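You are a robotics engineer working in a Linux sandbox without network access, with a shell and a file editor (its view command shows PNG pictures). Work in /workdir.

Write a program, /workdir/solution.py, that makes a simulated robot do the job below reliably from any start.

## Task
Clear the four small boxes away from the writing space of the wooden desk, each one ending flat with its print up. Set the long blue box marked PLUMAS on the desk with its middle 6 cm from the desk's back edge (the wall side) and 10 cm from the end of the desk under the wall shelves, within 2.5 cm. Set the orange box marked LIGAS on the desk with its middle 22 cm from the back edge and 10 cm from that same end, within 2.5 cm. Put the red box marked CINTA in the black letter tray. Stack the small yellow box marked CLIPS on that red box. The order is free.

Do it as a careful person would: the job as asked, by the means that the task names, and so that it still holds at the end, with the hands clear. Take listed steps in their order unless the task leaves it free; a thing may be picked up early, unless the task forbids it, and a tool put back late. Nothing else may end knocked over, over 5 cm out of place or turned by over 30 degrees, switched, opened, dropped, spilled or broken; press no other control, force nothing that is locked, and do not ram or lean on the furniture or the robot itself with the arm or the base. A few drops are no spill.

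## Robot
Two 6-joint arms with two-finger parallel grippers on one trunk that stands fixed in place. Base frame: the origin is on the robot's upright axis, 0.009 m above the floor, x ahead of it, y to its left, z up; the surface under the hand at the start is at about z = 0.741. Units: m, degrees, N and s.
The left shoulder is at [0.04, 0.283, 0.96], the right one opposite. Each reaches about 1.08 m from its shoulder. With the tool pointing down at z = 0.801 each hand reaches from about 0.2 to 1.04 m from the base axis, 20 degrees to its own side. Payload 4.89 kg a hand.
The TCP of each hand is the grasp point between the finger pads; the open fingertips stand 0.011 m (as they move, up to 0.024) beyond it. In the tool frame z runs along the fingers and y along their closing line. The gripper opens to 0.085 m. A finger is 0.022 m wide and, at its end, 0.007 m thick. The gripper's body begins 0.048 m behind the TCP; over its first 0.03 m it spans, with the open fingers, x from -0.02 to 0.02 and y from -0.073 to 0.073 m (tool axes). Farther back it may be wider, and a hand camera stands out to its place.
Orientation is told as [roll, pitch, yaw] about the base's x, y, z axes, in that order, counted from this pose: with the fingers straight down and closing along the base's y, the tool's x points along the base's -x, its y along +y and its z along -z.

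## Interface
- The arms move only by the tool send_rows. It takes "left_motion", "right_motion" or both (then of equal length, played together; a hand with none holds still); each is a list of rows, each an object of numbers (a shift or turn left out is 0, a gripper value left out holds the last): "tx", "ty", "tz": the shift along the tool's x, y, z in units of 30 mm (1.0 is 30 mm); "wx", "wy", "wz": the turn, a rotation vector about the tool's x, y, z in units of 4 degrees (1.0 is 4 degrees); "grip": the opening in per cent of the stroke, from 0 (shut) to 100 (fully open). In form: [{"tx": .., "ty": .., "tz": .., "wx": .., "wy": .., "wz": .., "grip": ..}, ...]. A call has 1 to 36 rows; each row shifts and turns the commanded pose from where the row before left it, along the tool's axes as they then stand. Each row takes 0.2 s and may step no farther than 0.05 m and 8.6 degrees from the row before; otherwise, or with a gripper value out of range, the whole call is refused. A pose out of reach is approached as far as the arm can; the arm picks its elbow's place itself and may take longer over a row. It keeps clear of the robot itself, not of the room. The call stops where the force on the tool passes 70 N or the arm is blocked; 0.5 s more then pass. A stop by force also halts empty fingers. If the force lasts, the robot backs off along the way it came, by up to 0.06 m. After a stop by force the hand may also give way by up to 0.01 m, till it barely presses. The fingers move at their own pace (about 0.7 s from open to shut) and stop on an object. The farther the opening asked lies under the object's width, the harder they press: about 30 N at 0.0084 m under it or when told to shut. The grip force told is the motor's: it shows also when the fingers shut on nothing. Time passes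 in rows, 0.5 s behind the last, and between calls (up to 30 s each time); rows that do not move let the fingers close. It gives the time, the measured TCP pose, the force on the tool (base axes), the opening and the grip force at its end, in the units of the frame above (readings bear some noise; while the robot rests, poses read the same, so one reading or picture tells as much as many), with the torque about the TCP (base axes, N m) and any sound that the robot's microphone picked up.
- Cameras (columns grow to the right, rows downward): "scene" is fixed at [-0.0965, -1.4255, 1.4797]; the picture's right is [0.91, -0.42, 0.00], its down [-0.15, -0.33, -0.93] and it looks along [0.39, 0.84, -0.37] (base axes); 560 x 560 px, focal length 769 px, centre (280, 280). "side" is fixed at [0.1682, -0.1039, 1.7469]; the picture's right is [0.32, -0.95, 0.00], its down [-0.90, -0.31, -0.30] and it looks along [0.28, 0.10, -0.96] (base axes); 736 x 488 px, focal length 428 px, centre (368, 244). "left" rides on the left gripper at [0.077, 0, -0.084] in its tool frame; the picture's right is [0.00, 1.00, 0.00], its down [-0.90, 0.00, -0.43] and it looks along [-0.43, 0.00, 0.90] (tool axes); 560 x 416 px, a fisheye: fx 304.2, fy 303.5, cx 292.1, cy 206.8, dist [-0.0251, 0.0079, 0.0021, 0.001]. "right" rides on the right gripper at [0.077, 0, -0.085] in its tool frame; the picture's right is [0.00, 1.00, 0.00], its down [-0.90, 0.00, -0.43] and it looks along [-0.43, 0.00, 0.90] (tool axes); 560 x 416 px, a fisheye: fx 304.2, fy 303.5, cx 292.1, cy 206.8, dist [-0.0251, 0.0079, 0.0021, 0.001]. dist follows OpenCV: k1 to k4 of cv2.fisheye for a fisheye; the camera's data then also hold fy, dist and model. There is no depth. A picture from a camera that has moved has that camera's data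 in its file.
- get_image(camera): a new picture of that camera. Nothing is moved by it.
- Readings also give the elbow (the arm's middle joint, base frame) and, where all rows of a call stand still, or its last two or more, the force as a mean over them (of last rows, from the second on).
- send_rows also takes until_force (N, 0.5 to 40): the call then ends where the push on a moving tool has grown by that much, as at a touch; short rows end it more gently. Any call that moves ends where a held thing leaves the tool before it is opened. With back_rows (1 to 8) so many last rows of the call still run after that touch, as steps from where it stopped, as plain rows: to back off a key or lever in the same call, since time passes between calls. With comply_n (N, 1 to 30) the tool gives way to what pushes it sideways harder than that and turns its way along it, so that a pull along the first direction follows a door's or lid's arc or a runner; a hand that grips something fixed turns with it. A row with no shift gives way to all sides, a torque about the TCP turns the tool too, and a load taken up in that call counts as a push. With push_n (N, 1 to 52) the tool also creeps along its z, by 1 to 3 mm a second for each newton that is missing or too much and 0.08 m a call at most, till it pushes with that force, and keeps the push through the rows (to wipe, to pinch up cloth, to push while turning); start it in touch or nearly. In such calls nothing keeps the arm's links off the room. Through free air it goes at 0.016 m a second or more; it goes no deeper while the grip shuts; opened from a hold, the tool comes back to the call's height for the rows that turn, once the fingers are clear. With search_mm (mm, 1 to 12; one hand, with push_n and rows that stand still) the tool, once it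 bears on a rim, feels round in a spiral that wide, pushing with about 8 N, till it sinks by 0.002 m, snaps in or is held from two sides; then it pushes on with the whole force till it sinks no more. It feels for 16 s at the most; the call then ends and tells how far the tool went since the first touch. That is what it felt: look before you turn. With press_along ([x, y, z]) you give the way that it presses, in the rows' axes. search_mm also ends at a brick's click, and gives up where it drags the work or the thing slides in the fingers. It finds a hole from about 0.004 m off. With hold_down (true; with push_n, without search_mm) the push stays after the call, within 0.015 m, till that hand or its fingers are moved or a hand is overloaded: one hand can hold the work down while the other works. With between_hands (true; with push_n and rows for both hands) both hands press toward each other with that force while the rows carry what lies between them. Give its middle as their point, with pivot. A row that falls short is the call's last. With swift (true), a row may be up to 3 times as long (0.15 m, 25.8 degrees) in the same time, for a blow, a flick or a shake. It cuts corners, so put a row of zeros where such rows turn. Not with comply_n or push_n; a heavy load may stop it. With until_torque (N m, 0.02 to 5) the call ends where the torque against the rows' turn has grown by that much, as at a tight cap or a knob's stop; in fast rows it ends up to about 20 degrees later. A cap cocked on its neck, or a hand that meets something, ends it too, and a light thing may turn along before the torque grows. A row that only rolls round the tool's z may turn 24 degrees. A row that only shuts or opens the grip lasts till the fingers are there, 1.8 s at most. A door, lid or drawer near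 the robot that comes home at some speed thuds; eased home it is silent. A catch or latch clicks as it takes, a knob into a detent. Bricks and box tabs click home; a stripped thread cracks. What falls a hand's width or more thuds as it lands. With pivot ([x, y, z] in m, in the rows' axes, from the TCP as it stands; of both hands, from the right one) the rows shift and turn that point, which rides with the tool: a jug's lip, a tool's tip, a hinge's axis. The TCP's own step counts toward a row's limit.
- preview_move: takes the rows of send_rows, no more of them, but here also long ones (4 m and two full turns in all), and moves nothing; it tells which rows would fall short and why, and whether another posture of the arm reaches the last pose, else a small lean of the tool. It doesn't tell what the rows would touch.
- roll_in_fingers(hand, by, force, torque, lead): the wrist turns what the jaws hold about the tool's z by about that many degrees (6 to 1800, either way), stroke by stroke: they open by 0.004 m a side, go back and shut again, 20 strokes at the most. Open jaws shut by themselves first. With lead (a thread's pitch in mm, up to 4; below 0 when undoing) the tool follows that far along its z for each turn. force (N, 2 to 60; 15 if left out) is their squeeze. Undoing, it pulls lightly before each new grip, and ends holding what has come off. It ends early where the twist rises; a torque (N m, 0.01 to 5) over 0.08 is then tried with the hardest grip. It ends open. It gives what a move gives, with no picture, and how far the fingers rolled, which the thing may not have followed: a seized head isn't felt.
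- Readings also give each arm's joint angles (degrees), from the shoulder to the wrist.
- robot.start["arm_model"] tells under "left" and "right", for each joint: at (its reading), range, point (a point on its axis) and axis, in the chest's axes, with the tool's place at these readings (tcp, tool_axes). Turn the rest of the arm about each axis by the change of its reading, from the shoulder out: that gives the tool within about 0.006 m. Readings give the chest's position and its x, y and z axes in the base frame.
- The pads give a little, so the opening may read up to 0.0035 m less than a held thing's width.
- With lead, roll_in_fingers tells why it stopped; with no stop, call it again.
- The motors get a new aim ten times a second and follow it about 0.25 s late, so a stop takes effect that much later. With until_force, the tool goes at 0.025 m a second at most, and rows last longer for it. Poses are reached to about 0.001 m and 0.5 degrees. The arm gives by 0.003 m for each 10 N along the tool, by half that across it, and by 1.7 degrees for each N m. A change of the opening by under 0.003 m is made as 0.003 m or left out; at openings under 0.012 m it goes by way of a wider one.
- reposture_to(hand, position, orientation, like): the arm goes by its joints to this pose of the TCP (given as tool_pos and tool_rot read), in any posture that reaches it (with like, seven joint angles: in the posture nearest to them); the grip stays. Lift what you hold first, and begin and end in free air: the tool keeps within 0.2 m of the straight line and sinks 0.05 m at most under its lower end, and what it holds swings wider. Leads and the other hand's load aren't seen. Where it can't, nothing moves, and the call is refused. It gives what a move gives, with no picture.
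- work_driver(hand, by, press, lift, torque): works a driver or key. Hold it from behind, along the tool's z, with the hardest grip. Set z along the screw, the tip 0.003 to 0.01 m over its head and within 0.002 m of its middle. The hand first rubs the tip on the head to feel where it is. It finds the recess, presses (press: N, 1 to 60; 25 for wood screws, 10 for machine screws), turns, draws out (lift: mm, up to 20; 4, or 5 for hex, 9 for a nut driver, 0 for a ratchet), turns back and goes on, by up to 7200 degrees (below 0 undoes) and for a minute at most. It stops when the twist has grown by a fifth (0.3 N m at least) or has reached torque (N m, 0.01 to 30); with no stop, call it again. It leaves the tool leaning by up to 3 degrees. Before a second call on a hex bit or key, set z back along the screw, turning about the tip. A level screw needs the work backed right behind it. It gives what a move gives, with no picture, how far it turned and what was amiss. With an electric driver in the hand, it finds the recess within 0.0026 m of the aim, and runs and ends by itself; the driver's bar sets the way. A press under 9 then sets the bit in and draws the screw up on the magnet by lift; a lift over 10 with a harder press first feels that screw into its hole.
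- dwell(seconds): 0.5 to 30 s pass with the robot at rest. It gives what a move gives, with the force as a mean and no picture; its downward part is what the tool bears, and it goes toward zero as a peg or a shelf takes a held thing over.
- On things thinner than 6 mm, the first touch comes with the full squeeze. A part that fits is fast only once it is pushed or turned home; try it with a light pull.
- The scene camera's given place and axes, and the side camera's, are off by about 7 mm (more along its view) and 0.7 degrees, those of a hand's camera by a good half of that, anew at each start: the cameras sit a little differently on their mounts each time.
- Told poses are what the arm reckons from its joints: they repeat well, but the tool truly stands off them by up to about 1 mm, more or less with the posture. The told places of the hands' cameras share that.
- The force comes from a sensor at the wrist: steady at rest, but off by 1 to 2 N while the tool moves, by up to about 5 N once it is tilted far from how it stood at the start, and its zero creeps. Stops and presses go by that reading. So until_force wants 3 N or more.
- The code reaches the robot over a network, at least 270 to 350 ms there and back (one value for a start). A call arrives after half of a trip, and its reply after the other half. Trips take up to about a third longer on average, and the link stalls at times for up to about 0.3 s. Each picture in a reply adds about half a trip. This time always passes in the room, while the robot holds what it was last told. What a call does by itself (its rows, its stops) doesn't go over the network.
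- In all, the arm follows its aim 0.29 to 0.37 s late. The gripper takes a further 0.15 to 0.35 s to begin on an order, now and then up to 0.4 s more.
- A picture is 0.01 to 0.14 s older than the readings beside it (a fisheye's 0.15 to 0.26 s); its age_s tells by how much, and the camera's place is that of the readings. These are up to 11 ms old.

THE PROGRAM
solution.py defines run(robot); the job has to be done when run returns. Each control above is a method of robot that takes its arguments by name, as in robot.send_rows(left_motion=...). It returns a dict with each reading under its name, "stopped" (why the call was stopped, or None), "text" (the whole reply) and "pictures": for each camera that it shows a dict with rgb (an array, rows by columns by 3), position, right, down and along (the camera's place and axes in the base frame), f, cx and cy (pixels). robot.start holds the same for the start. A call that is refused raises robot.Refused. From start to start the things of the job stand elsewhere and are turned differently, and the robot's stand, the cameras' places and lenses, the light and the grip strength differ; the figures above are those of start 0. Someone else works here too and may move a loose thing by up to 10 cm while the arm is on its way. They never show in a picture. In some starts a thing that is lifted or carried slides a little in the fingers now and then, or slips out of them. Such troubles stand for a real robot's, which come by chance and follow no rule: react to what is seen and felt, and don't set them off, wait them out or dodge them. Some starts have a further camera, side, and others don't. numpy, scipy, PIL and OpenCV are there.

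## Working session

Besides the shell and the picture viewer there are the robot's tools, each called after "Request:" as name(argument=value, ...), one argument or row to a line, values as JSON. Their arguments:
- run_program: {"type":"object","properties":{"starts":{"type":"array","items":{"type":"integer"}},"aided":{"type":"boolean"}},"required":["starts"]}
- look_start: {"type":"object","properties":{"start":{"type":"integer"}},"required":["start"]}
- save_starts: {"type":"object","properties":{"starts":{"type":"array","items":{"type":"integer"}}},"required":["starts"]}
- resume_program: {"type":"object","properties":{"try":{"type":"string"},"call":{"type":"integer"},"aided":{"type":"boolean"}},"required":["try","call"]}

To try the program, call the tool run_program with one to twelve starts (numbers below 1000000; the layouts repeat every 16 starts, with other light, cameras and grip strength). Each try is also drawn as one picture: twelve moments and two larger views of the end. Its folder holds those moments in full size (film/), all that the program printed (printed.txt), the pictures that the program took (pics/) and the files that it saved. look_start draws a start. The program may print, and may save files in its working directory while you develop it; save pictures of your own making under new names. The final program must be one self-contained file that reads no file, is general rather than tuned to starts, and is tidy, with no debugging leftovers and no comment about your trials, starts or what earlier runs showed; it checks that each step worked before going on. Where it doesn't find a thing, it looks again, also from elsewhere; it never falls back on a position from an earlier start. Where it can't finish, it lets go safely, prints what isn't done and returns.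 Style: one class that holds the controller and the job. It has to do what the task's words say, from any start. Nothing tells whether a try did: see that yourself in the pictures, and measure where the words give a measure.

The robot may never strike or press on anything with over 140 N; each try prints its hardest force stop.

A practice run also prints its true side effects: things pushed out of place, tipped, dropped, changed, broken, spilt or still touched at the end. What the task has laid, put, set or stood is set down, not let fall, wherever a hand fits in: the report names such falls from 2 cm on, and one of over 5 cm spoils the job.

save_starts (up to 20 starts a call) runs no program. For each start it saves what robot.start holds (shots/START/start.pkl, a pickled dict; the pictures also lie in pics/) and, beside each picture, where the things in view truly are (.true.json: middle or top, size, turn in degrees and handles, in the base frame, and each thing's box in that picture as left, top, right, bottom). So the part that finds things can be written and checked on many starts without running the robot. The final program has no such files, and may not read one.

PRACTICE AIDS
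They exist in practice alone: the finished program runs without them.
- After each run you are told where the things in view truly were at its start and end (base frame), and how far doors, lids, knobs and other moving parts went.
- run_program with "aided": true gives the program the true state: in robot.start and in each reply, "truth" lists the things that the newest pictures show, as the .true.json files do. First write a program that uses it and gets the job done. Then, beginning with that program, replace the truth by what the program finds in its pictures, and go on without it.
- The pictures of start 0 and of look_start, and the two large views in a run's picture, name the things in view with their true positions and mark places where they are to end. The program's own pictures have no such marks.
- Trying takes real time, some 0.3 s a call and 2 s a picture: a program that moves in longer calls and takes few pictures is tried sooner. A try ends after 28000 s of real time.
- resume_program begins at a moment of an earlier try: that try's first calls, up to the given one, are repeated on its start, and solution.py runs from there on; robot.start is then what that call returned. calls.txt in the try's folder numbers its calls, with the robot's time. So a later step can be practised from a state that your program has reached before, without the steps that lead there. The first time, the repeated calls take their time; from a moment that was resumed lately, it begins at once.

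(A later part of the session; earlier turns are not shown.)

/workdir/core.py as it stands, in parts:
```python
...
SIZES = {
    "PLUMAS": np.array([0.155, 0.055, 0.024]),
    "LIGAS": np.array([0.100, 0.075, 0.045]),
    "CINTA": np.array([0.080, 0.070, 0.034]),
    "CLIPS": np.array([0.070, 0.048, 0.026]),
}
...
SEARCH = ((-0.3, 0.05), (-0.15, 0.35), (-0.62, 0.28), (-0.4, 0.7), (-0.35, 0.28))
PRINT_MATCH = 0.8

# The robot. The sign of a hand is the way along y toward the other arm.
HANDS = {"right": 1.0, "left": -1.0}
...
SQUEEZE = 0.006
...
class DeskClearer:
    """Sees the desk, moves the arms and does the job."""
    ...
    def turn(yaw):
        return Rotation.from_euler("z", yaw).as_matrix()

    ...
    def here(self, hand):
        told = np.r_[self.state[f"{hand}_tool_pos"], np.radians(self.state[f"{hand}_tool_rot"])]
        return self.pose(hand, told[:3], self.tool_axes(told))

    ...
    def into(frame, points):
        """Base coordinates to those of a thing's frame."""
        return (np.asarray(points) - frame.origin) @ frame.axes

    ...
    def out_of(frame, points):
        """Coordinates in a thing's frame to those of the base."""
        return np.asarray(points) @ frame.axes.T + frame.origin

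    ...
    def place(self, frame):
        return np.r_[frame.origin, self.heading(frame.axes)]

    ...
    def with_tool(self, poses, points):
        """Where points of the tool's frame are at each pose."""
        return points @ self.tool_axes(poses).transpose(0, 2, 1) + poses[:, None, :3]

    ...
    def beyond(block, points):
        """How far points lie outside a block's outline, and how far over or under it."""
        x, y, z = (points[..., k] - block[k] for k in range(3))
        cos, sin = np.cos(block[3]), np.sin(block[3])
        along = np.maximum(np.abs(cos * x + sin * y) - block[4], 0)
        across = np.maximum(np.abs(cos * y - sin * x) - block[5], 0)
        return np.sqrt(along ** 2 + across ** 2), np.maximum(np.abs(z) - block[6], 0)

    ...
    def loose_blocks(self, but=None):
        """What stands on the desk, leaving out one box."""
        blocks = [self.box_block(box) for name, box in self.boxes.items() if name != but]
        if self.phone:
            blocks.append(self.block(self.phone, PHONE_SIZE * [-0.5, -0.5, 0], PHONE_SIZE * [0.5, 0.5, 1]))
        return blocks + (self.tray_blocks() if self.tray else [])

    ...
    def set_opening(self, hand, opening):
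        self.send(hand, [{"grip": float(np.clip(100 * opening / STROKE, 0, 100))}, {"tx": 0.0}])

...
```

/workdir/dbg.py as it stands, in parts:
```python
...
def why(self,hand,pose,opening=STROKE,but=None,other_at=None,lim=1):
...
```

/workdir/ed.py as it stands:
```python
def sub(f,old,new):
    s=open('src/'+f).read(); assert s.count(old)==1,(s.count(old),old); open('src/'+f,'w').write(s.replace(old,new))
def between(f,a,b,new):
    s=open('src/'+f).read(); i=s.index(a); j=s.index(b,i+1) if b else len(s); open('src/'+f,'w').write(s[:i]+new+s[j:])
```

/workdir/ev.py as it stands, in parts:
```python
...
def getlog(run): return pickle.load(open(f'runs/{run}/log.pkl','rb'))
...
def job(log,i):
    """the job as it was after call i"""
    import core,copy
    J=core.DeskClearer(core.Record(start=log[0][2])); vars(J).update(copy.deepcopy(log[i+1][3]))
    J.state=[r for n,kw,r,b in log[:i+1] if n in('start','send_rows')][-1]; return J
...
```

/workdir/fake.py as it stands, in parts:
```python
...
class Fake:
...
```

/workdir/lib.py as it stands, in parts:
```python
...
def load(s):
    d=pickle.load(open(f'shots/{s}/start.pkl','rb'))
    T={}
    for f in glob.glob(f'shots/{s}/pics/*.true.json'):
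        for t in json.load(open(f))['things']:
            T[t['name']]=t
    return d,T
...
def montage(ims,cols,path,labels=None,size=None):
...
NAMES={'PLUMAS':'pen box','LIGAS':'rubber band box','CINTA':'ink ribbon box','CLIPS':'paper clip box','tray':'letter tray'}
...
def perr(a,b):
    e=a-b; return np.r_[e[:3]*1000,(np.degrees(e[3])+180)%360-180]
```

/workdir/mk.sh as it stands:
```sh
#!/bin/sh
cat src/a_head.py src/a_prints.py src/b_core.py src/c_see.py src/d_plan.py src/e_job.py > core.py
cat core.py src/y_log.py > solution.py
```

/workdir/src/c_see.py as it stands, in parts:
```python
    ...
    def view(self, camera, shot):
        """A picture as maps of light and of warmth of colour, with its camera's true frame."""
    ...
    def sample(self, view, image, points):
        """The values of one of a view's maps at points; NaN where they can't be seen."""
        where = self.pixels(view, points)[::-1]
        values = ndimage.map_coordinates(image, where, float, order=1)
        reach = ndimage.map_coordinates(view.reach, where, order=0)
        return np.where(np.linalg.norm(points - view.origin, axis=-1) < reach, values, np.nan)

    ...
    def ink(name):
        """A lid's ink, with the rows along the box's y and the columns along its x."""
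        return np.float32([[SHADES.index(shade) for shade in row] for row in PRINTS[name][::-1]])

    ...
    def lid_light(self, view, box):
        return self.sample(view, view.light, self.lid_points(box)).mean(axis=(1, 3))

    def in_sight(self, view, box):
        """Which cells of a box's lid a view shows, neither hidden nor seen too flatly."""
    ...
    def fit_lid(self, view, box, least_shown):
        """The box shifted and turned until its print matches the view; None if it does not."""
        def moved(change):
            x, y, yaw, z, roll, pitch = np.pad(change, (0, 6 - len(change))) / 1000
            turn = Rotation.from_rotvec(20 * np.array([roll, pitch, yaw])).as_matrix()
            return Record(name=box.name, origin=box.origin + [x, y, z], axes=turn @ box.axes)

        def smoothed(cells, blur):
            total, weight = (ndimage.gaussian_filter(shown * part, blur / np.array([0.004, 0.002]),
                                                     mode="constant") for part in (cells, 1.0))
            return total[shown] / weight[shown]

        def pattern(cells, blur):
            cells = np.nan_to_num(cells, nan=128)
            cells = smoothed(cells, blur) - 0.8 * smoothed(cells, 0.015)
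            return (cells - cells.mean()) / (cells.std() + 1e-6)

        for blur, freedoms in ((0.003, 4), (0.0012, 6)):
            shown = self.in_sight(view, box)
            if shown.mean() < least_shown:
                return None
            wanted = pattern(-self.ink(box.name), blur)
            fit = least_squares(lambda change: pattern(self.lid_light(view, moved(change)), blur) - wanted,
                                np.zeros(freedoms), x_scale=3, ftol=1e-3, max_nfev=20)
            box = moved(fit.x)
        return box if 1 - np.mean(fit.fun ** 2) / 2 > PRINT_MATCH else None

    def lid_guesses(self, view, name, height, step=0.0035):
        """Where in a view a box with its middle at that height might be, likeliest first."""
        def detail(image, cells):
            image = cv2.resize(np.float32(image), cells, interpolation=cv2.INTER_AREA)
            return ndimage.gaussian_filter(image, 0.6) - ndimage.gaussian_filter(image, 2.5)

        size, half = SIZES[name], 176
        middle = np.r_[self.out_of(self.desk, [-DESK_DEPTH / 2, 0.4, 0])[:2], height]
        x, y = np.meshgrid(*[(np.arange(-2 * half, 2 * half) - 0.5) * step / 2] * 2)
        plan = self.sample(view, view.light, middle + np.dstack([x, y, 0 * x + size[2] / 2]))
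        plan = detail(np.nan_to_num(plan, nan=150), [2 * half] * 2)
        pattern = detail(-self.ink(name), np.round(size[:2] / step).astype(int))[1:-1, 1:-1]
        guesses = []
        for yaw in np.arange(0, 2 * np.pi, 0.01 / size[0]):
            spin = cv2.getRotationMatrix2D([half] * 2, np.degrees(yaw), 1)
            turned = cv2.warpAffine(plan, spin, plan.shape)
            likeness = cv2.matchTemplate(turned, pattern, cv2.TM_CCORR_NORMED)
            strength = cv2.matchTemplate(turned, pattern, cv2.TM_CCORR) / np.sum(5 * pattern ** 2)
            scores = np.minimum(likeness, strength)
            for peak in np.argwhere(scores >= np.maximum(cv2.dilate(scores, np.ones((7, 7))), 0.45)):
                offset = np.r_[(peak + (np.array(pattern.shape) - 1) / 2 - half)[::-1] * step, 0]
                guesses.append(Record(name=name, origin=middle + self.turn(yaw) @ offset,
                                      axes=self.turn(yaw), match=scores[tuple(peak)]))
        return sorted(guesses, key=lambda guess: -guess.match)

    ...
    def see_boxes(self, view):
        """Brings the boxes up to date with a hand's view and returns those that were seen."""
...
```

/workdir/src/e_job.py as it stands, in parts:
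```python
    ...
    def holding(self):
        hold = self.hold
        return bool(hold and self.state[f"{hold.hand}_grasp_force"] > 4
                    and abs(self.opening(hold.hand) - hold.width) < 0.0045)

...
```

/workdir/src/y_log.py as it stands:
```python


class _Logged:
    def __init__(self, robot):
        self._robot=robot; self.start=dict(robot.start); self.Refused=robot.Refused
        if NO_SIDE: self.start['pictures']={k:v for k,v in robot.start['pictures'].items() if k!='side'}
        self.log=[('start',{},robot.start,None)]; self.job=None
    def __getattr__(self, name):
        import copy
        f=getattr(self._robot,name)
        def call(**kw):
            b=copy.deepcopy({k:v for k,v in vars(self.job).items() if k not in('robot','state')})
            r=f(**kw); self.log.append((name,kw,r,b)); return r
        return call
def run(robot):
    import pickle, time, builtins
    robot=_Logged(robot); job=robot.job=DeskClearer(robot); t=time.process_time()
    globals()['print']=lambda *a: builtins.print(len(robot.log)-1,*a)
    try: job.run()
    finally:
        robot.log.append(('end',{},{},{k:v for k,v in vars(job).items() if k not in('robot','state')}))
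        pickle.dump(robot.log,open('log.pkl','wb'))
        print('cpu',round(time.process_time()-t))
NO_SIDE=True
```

View /workdir/pics/m.png

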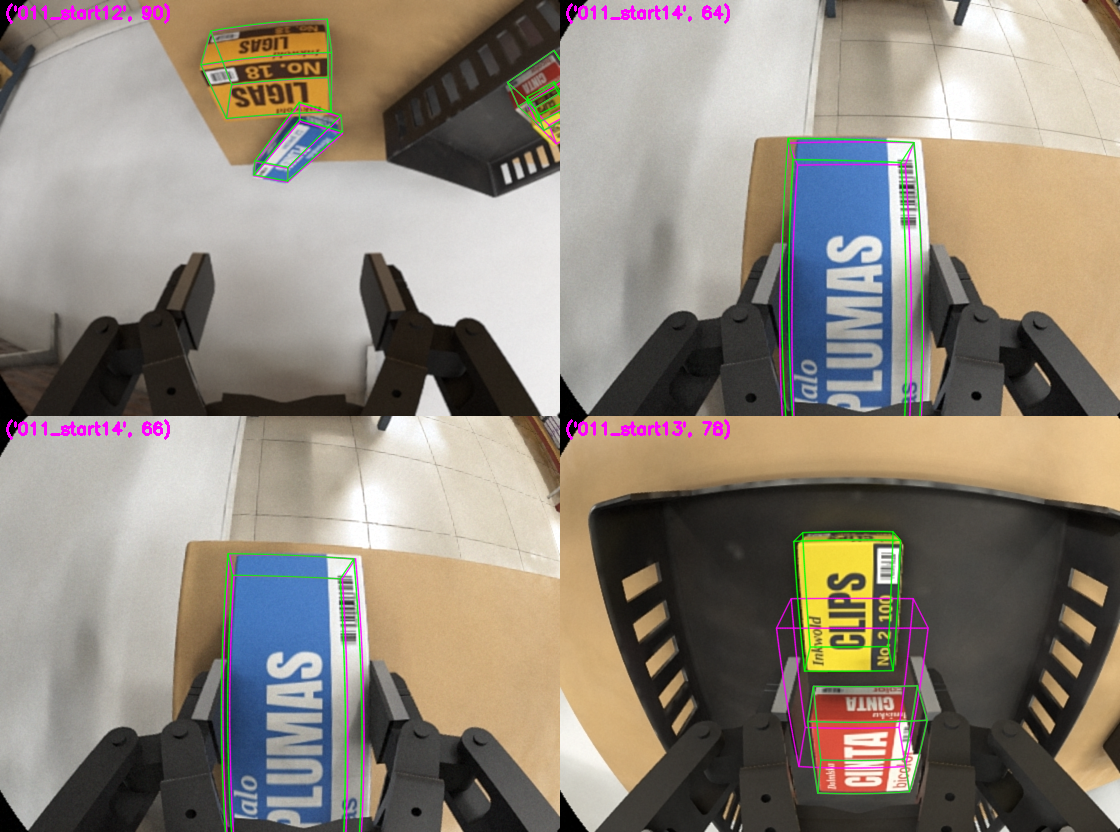

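```bash
cd /workdir && cat > t16.py <<'E'
# replays all logged hand pictures; errors of raw fits
from dbg import *
import sys,re
cv2.setNumThreads(1)
rows=[]
for r in sorted(sum((glob.glob(f'runs/{a}') for a in sys.argv[1:]),[])):
    run=r[5:]; log=ev.getlog(run)
    for i,(n,kw,rep,b) in enumerate(log[:-1]):
        if n!='get_image' or kw['camera'] not in HANDS or not b['desk']: continue
        J=ev.job(log,i-1); c=kw['camera']; V=J.view(c,rep['pictures'][c]); lost=set(J.lost); old=dict(J.boxes); seen=J.see_boxes(V); T={t['name']:t for t in rep['truth']}
        for name in SIZES:
            t=T.get(NAMES[name]); held=J.holding() and J.hold.name==name
            if name in seen:
                x=seen[name] if held else J.boxes[name]
                if not t: print(run,i,name,'GHOST'); continue
                e=perr(J.place(x),np.r_[t['centre'],np.radians(t['yaw'])]); tilt=np.degrees(np.arccos(min(1,x.axes[2,2])))-t['tilt']; d=np.linalg.norm(t['centre']-V.origin)
                rows.append((held,d,np.linalg.norm(e[:3]),abs(tilt)))
                if np.linalg.norm(e[:3])>3+25*d or abs(tilt)>2.5 or abs(e[3])>3: print(run,i,name,'held'*held,f'd{d:.2f}',e.round(),f'tilt{tilt:.0f} shown{J.in_sight(V,x).mean():.2f}')
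            elif t and name not in lost and (name in J.lost or held) and np.linalg.norm(old[name].origin-t['centre'])<.02: print(run,i,name,'held'*held,'LOST' if name in J.lost else 'unseen',f'{J.in_sight(V,old[name]).mean():.2f}')
R=np.array(rows)
for lab,m in (('held',R[:,0]>0),('near',(R[:,0]==0)&(R[:,1]<.25)),('far',R[:,1]>=.25)): print(lab,m.sum(),np.percentile(R[m,2],[50,90,99,100]).round(1),np.percentile(R[m,3],[50,90,99,100]).round(1))
E
(python t16.py '010_*' '011_start[0-2]' > o1.txt & python t16.py '011_start[3-9]' '011_start??' > o2.txt; wait); cat o1.txt o2.txt
```

```text
010_start6 16 CINTA  d0.19 [20.  7. -0.  1.] tilt0 shown0.84
010_start76 58 PLUMAS  d0.17 [-0.  1.  0.  0.] tilt7 shown0.21
011_start0 62 PLUMAS held d0.14 [-0. -1. -1.  0.] tilt3 shown0.51
011_start0 64 PLUMAS held d0.14 [ 0. -1. -2. -0.] tilt-3 shown0.51
011_start0 82 LIGAS held d0.12 [ 0.  2.  0. -0.] tilt3 shown0.32
011_start1 26 CINTA held d0.12 [ 1. -0. -0.  1.] tilt4 shown0.59
011_start1 28 CINTA held d0.12 [-0. -1. -1.  1.] tilt-3 shown0.59
011_start1 81 LIGAS held d0.11 [ 2. -2.  0. -5.] tilt3 shown0.43
011_start1 83 LIGAS held d0.11 [ 2. -1. -0. -4.] tilt-2 shown0.43
held 44 [1.6 2.9 3.5 3.8] [1.1 2.6 3.6 3.8]
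near 207 [ 1.1  2.5  3.  21.1] [0.  0.  0.3 7. ]
far 148 [ 3.   8.3 11.  13.7] [0.  0.  0.2 1.5]
011_start10 68 LIGAS held d0.12 [ 2. -3.  1. -4.] tilt2 shown0.45
011_start10 70 LIGAS held d0.12 [ 2. -1. -0. -5.] tilt-1 shown0.45
011_start12 56 PLUMAS  d0.13 [-1. -1.  1.  0.] tilt4 shown0.21
011_start12 90 CINTA  LOST 0.49
011_start12 90 CLIPS  d0.37 [ 238.   43. -159.   92.] tilt32 shown0.74
011_start13 131 LIGAS held d0.13 [ 0. -2. -1.  0.] tilt3 shown0.52
011_start14 64 PLUMAS held d0.12 [ 0. -2. -3.  0.] tilt6 shown0.42
011_start14 66 PLUMAS held d0.12 [ 1. -1. -2.  0.] tilt-5 shown0.43
011_start5 16 CINTA  d0.19 [29. 12. -0. -1.] tilt0 shown0.84
held 45 [1.9 3.3 4.8 4.9] [0.9 2.  5.7 6.2]
near 243 [ 1.1  1.9  2.3 31.7] [0.  0.  0.  3.8]
far 159 [  2.6   7.2  13.  289.2] [ 0.   0.   1.8 32.5]
```

```bash
cd /workdir && cat t7.py; cat > t17.py <<'E'
# rebuilds lids from near hand pictures
from dbg import *
cv2.setNumThreads(1)
out={n:[] for n in SIZES}; M=.006; res=.0005
for r in sorted(glob.glob('runs/01[01]_*')):
    run=r[5:]; log=ev.getlog(run)
    for i,(n,kw,rep,b) in enumerate(log[:-1]):
        if n!='get_image' or kw['camera'] not in HANDS or not b['desk']: continue
        J=ev.job(log,i); c=kw['camera']; V=None; T={t['name']:t for t in rep['truth']}
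        for name,x in J.boxes.items():
            t=T.get(NAMES[name])
            if not t or name in J.lost or J.holding() or not .13<np.linalg.norm(x.origin-rep['pictures'][c]['position'])<.23 or np.linalg.norm(x.origin-t['centre'])>.003 or x.axes[2,2]<.99999: continue
            V=V or J.view(c,rep['pictures'][c])
            if J.in_sight(V,x).mean()<.6 or (V.origin-x.origin)[2]<.13: continue
            S=SIZES[name]; X,Y=np.meshgrid(*[(np.arange(round((s+2*M)/res))+.5)*res-s/2-M for s in S[:2]])
            im=J.sample(V,V.light,J.out_of(x,np.dstack([X,-Y,0*X+S[2]/2]))); inner=im[16:-16,16:-16]
            lo,hi=np.nanpercentile(inner,[5,95]); out[name].append(np.float32((im-lo)/(hi-lo)))
pickle.dump(out,open('lids_near.pkl','wb'))
ims=[]
for n,L in out.items():
    print(n,len(L)); m=np.nan_to_num(np.nanmedian(L,axis=0)); im=np.dstack([(m*200+25).clip(0,255).astype(np.uint8)]*3); im=cv2.resize(im,None,fx=2,fy=2)
    cv2.rectangle(im,(24,24),(im.shape[1]-25,im.shape[0]-25),(255,0,0),1); c=np.zeros((360,680,3),np.uint8); c[:im.shape[0],:im.shape[1]]=im; ims.append(c)
montage(ims,2,'pics/m.png')
E
python t17.py 2>/dev/null
```

```text
from lib import *
import core
from scipy.optimize import minimize
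from scipy import ndimage
C=pickle.load(open('lids.pkl','rb')); out={}; ims=[]
g=lambda im:cv2.cvtColor(im,cv2.COLOR_RGB2GRAY).astype(np.float32)
for n,L in C.items():
    if n=='CINTA':
        L=[x for x in L if x[0]>0.16 and (x[1][30:60,20:-20,0].astype(int)-x[1][30:60,20:-20,1]).mean()>60]
    ref=L[0][1]; H,W=ref.shape[:2]; acc=[]
    mask=np.zeros((H,W),np.uint8); mask[20:-20,20:-20]=1
    for d,im in L:
        cc,M=cv2.findTransformECC(g(ref),g(im),np.eye(3,dtype=np.float32),cv2.MOTION_HOMOGRAPHY,(3,200,1e-7),mask,5)
        print(n,round(d,2),round(cc,3))
        if cc>0.93: acc.append(cv2.warpPerspective(im,M,(W,H),flags=cv2.INTER_CUBIC+cv2.WARP_INVERSE_MAP,borderMode=cv2.BORDER_REPLICATE).astype(np.float32))
    A=np.mean(acc,0)
    G=np.mean([np.sqrt(sum(ndimage.gaussian_gradient_magnitude(a[...,c],1.0)**2 for c in range(3))) for a in acc],0)
    c0=np.array([[15.5,15.5],[W-16.5,15.5],[W-16.5,H-16.5],[15.5,H-16.5]])
    def f(x):
        c=c0+x.reshape(4,2); P=np.concatenate([np.linspace(c[i],c[(i+1)%4],60) for i in range(4)])
        return -np.sqrt(ndimage.map_coordinates(G,P.T[::-1],order=3).clip(0)).mean()
    x=minimize(f,np.zeros(8),method='Powell',bounds=[(-4.5,4.5)]*8).x; c=c0+x.reshape(4,2); print(x.round(1))
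    K={'PLUMAS':[(33,61),(756,61),(758,459),(34,463)],'LIGAS':[(60,52),(741,59),(736,480),(55,471)],'CINTA':[(66,54),(721,48),(726,465),(67,471)],'CLIPS':[(72,69),(713,70),(713,451),(74,450)]}
    c=(np.array(K[n])+.5)*[W/800,H/520]-.5
    w,h=(core.SIZES[n][:2]/0.0005).round().astype(int)
    M=cv2.getPerspectiveTransform(c.astype(np.float32),np.float32([[-.5,-.5],[w-.5,-.5],[w-.5,h-.5],[-.5,h-.5]]))
    out[n]=cv2.warpPerspective(A,M,(w,h),flags=cv2.INTER_CUBIC)
    B=cv2.resize(A.clip(0,255).astype(np.uint8),None,fx=4,fy=4,interpolation=cv2.INTER_CUBIC)
    for i in range(4):
        for P in np.linspace(c[i],c[(i+1)%4],12): cv2.circle(B,tuple(((P+.5)*4-.5).round().astype(int)),2,(0,255,0),-1)
    ims.append(B)
pickle.dump(out,open('lids_mean.pkl','wb'))
montage(ims,2,'pics/m.png',None,(800,520))

SH=" .:-=+*#%@"
txt='# The lids as patterns of ink, with the shades from lightest to darkest.\nSHADES = "%s"\nPRINTS = {\n'%SH
for n,A in out.items():
    w,h=(core.SIZES[n][:2]/[0.002,0.004]).round().astype(int)
    G=g(A.clip(0,255).astype(np.uint8)); G=cv2.copyMakeBorder(G[3:-3,3:-3],3,3,3,3,cv2.BORDER_REPLICATE)
    a=pickle.load(open('lids_aff.pkl','rb'))[n]; M=a[:4].reshape(2,2); c=(np.array(G.shape[::-1])-1)/2
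    G=cv2.warpAffine(G,np.c_[M,c+a[4:]-M@c],G.shape[::-1],flags=cv2.INTER_CUBIC,borderMode=cv2.BORDER_REPLICATE)
    t=cv2.resize(G,(w,h),interpolation=cv2.INTER_AREA)
    mid=(t.max()+t.min())/2; dark=np.median(t[t<t.min()+(mid-t.min())*0.75]) if n=='PLUMAS' else np.percentile(t[t<mid],35); light=np.percentile(t,99) if n in('LIGAS',) else np.percentile(t[t>mid],70)
    if n=='LIGAS':
        Y,X=np.mgrid[:h,:w]; m=(Y<13)&((X<3)|(X>42)|(Y==0)|(Y==4)); c=np.linalg.lstsq(np.c_[X[m],Y[m],X[m]*0+1],t[m],rcond=None)[0]; light=c[0]*X+c[1]*Y+c[2]
    light,dark=light-0.03*(light-dark),dark+0.03*(light-dark)
    L=((light-t)/(light-dark)*9).round().clip(0,9).astype(int)
    txt+=f'    "{n}": (\n'+''.join('        "'+''.join(SH[i] for i in r)+'",\n' for r in L)+'    ),\n'
txt+='}\n'
open('src/a_prints.py','w').write('\n'+txt); print(txt)
PLUMAS 63
LIGAS 40
CINTA 47
CLIPS 61
```

View /workdir/pics/m.png

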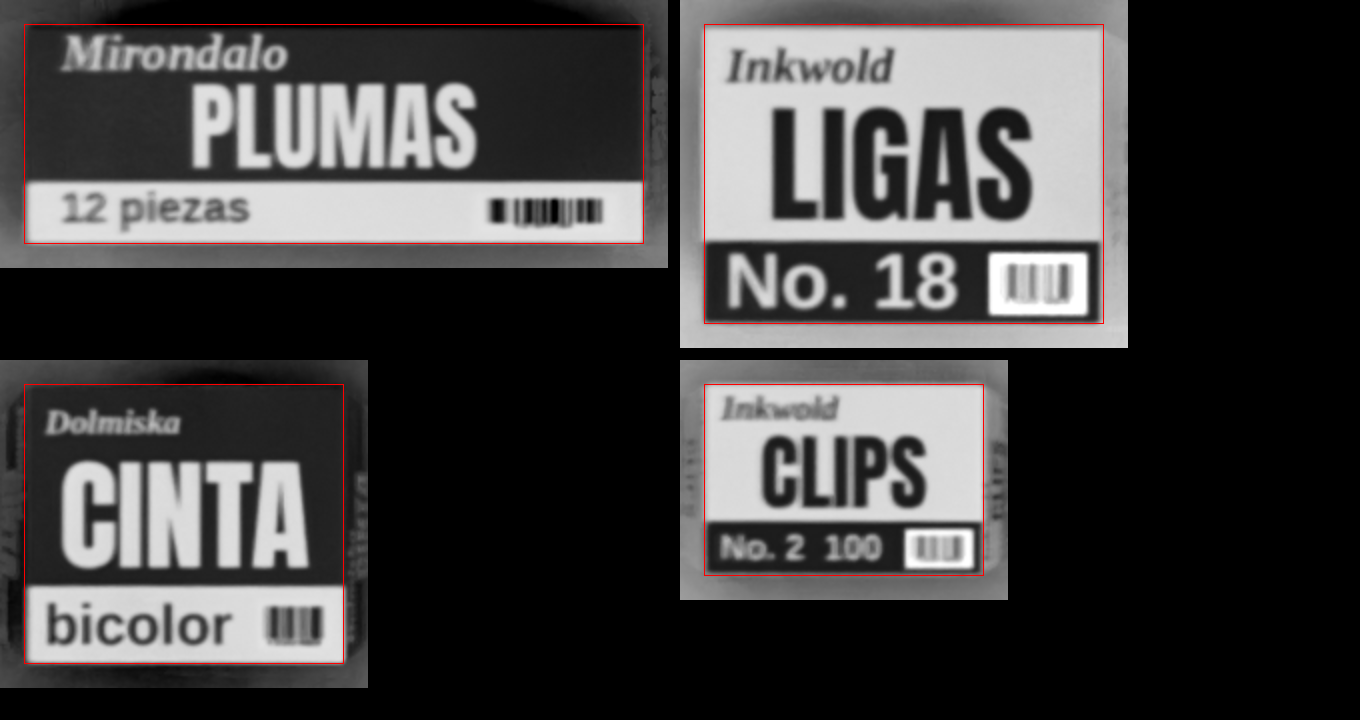

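```bash
cd /workdir && cp src/a_prints.py a_prints_old.txt && cat > t18.py <<'E'
from lib import *
import core
SH=" .:-=+*#%@"
txt='# The lids as patterns of ink, with the shades from lightest to darkest.\nSHADES = "%s"\nPRINTS = {\n'%SH
for n,L in pickle.load(open('lids_near.pkl','rb')).items():
    w,h=(core.SIZES[n][:2]/[0.002,0.004]).round().astype(int)
    G=np.nanmedian(L,axis=0)[12:-12,12:-12]; G=cv2.copyMakeBorder(G[4:-4,4:-4],4,4,4,4,cv2.BORDER_REPLICATE)
    t=cv2.resize(G,(w,h),interpolation=cv2.INTER_AREA); dark={'PLUMAS':.07,'CINTA':.03}.get(n,0.01); light=.97
    L=((light-t)/(light-dark)*9).round().clip(0,9).astype(int)
    txt+=f'    "{n}": (\n'+''.join('        "'+''.join(SH[i] for i in r)+'",\n' for r in L)+'    ),\n'
txt+='}\n'
open('src/a_prints.py','w').write('\n'+txt)
E
python t18.py 2>/dev/null; python - <<'E'
from ed import *
between('c_see.py','        for blur, freedoms in ((0.003, 4), (0.0012, 6)):','    def lid_guesses','''        guess, fits = box, []
        for blur, freedoms in ((0.003, 4), (0.0012, 4), (0.0012, 6)):
            shown = self.in_sight(view, box)
            if shown.mean() < least_shown:
                return None
            wanted = pattern(-self.ink(box.name), blur)
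            fit = least_squares(lambda change: pattern(self.lid_light(view, moved(change)), blur) - wanted,
                                np.zeros(freedoms), x_scale=3, ftol=1e-3, max_nfev=20)
            box = moved(fit.x)
            box.match = 1 - np.mean(fit.fun ** 2) / 2
            fits.append(box)
        _, shifted, tilted = fits
        box = tilted if tilted.match > shifted.match + TILT_GAIN else shifted
        return box if box.match > PRINT_MATCH and np.linalg.norm(box.origin - guess.origin) < 0.07 else None

''')
sub('a_head.py','PRINT_MATCH = 0.8\n','PRINT_MATCH = 0.8\nTILT_GAIN = 0.02\n')
E
./mk.sh; sed -i 's/rows.append((held,d,np.linalg.norm(e\[:3\]),abs(tilt)))/rows.append((held,d,np.linalg.norm(e[:3]),abs(tilt),seen[name].match))/; s/np.percentile(R\[m,3\],\[50,90,99,100\]).round(1))/np.percentile(R[m,3],[50,90,99,100]).round(1),np.percentile(R[m,4],[0,1,10,50]))/' t16.py
(python t16.py '010_*' '011_start[0-2]' > o1.txt & python t16.py '011_start[3-9]' '011_start??' > o2.txt; wait); cat o1.txt o2.txt
```

```text
010_start6 16 CINTA  d0.19 [20.  8. -0.  1.] tilt0 shown0.84
010_start76 75 PLUMAS  d0.21 [-3.  0. -6.  0.] tilt7 shown0.84
011_start0 64 PLUMAS held d0.14 [ 0. -1. -2. -0.] tilt-3 shown0.51
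011_start1 28 CINTA held d0.12 [ 0. -1. -0.  1.] tilt-5 shown0.58
held 44 [1.5 2.5 2.9 3. ] [0.4 1.1 3.8 4.6] [0.881 0.886 0.902 0.962]
near 207 [ 1.1  2.4  3.3 21. ] [0.  0.  0.3 7. ] [0.885 0.927 0.972 0.989]
far 148 [ 2.7  8.1 10.6 12. ] [0. 0. 0. 0.] [0.89  0.901 0.934 0.979]
011_start10 70 LIGAS held d0.12 [ 2. -2.  0. -4.] tilt-2 shown0.46
011_start12 70 PLUMAS  d0.22 [-2. -2. -3.  0.] tilt4 shown0.84
011_start12 79 PLUMAS held d0.14 [-0. -0.  1.  0.] tilt-3 shown0.52
011_start13 111 PLUMAS held d0.13 [-1.  1. -3.  0.] tilt-5 shown0.66
011_start13 134 LIGAS held d0.13 [-1. -2. -1.  1.] tilt-3 shown0.51
011_start14 66 PLUMAS held d0.12 [ 1. -1. -3.  0.] tilt-6 shown0.43
011_start5 16 CINTA  d0.19 [29. 13. -0. -1.] tilt0 shown0.84
held 45 [1.3 3.  4.4 5.1] [0.5 1.9 5.3 5.6] [0.81  0.825 0.901 0.957]
near 243 [ 1.1  2.   3.7 31.6] [0.  0.  0.  3.8] [0.907 0.918 0.968 0.989]
far 158 [ 2.1  7.1 10.1 13.3] [0. 0. 0. 0.] [0.913 0.916 0.94  0.978]
```

```bash
cd /workdir && python - <<'E'
from dbg import *
log=ev.getlog('011_start14'); J=ev.job(log,71); h='right'; p=J.here(h)
print(J.into(J.desk,J.tray.origin))
for d in ([-1,0,0],[-.7,-.7,0],[-.7,.7,0],[0,-1,0],[0,0,1]):
    print(d,[why(J,h,p+np.r_[np.multiply(d,s),0,0,0],.065) for s in (.02,.05,.1,.15,.2,.3)])
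E
```

```text
[-0.169  0.404  0.   ]
[-1, 0, 0] [{}, {'shelves-ball18': 1.0}, {}, {}, {}, {}]
[-0.7, -0.7, 0] [{}, {'shelves-ball17': 0.7}, {'shelves-ball18': 0.6}, {}, {}, {}]
[-0.7, 0.7, 0] [{}, {}, {}, {'tray3-finger': 0.0}, {'tray3-finger': 0.0}, {'tray3-finger': 0.0}]
[0, -1, 0] [{}, {}, {'shelves-ball16': 0.9}, {'shelves-ball17': 0.8}, {'shelves-ball17': 0.7}, {}]
[0, 0, 1] [{}, {'shelves-ball17': -0.5, 'bracket-ball29': -0.7}, {'shelves-ball17': -2.9, 'bracket-ball27': -3.5}, {'shelves-ball18': -3.7, 'bracket-ball34': -1.8}, {'room': -0.3, 'shelves-ball17': -3.7, 'bracket-ball35': -3.7}, {'room': -5.2, 'shelves-ball18': -3.7, 'shelves-finger': 0.0, 'bracket-ball37': 0.0}]
```

```bash
cd /workdir && cat > t19.py <<'E'
# rectifies the side faces
from dbg import *
cv2.setNumThreads(1)
out={(n,k):[] for n in SIZES for k in range(4)}
for r in sorted(glob.glob('runs/01[01]_*')):
    run=r[5:]; log=ev.getlog(run)
    for i,(n,kw,rep,b) in enumerate(log[:-1]):
        if n!='get_image' or kw['camera'] not in HANDS or not b['desk']: continue
        J=ev.job(log,i); c=kw['camera']; V=None; o=np.array(rep['pictures'][c]['position'])
        for name,x in J.boxes.items():
            d=np.linalg.norm(x.origin-o)
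            if name in J.lost or x.axes[2,2]<.99999 or name not in b['boxes'] or np.all(b['boxes'][name].origin==x.origin): continue
            for k in range(4):
                A=x.axes@J.turn(k*np.pi/2)@Rotation.from_euler('x',np.pi/2).as_matrix(); S=np.abs(A.T@x.axes)@SIZES[name]
                q=(o-x.origin-A[:,2]*S[2]/2)@A[:,2]/d/d
                if q<1.2: continue
                V=V or J.view(c,rep['pictures'][c])
                X,Y=np.meshgrid(np.linspace(-.55,.55,300),np.linspace(.55,-.55,160))
                im=J.sample(V,V.light,x.origin+(np.dstack([X,Y,0*X+.5])*S)@A.T)
                if np.isfinite(im).mean()>.97: out[name,k].append((q,np.nan_to_num(im).clip(0,255).astype(np.uint8)))
montage([max(L,key=lambda a:a[0])[1] if L else np.zeros((160,300),np.uint8) for L in out.values()],4,'pics/m.png')
E
python t19.py
```

```text
(no output)
```

View /workdir/pics/m.png

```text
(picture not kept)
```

```bash
cd /workdir && python - <<'E'
import ev
log=ev.getlog('011_start13'); print([t for t in log[78][2]['truth'] if 'clip' in t['name']])
E
cat >> src/y_log.py <<'E'
DROPS={'CINTA':1,'CLIPS':1}
_follow=DeskClearer.follow
def _dropping(self,hand,path,speed,**k):
    h=self.hold
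    if speed==0.14 and self.holding() and DROPS.get(h.name):
        rng=np.random.default_rng(int(abs(self.robot.start['pictures']['scene']['rgb'][:9,:9].sum()))+len(self.robot.log))
        mid=self.with_tool(path,h.origin[None])[:,0]
        d=np.min([self.beyond(b,mid)[0] for b in self.loose_blocks(h.name) if b[6]>.01],axis=0); near=np.nonzero(d<=rng.uniform(0.003,.02))[0]
        if len(near) and near[0]>3:
            DROPS[h.name]-=1; print('STAGED DROP',h.name,d[near[0]].round(3))
            _follow(self,hand,path[:near[0]+1],speed); self.set_opening(hand,h.width+.014); self.set_opening(hand,h.width-SQUEEZE); return False
    return _follow(self,hand,path,speed,**k)
DeskClearer.follow=_dropping
E
./mk.sh; cat > smoke.py <<'E'
import fake,solution,sys,numpy as np
from core import Record
solution.DeskClearer.mount=lambda s,v:Record(error=np.zeros(3),quality=.6)
import os; R=fake.Fake(int(sys.argv[1]),1); os.chdir('/tmp'); solution.run(R); print(R.ev)
E
python smoke.py 4
```

```text
[{'name': 'paper clip box', 'centre': [0.679, 0.194, 0.766], 'size': [0.07, 0.048, 0.026], 'yaw': -174.0, 'tilt': 0, 'foot_top_z': [0.753, 0.779]}]
16 Trouble: CINTA is no longer there.
30 STAGED DROP CINTA 0.0
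35 Trouble: CINTA slipped out of the fingers.
80 Trouble: CLIPS has moved.
91 STAGED DROP CLIPS 0.007
96 Trouble: CLIPS slipped out of the fingers.
158 All four boxes are in their places.
159 cpu 37
['moved CINTA', 'slip CINTA 87', 'slide CINTA', 'moved CLIPS', 'slip CLIPS 18', "HIT80{'finger-3'}"]
```

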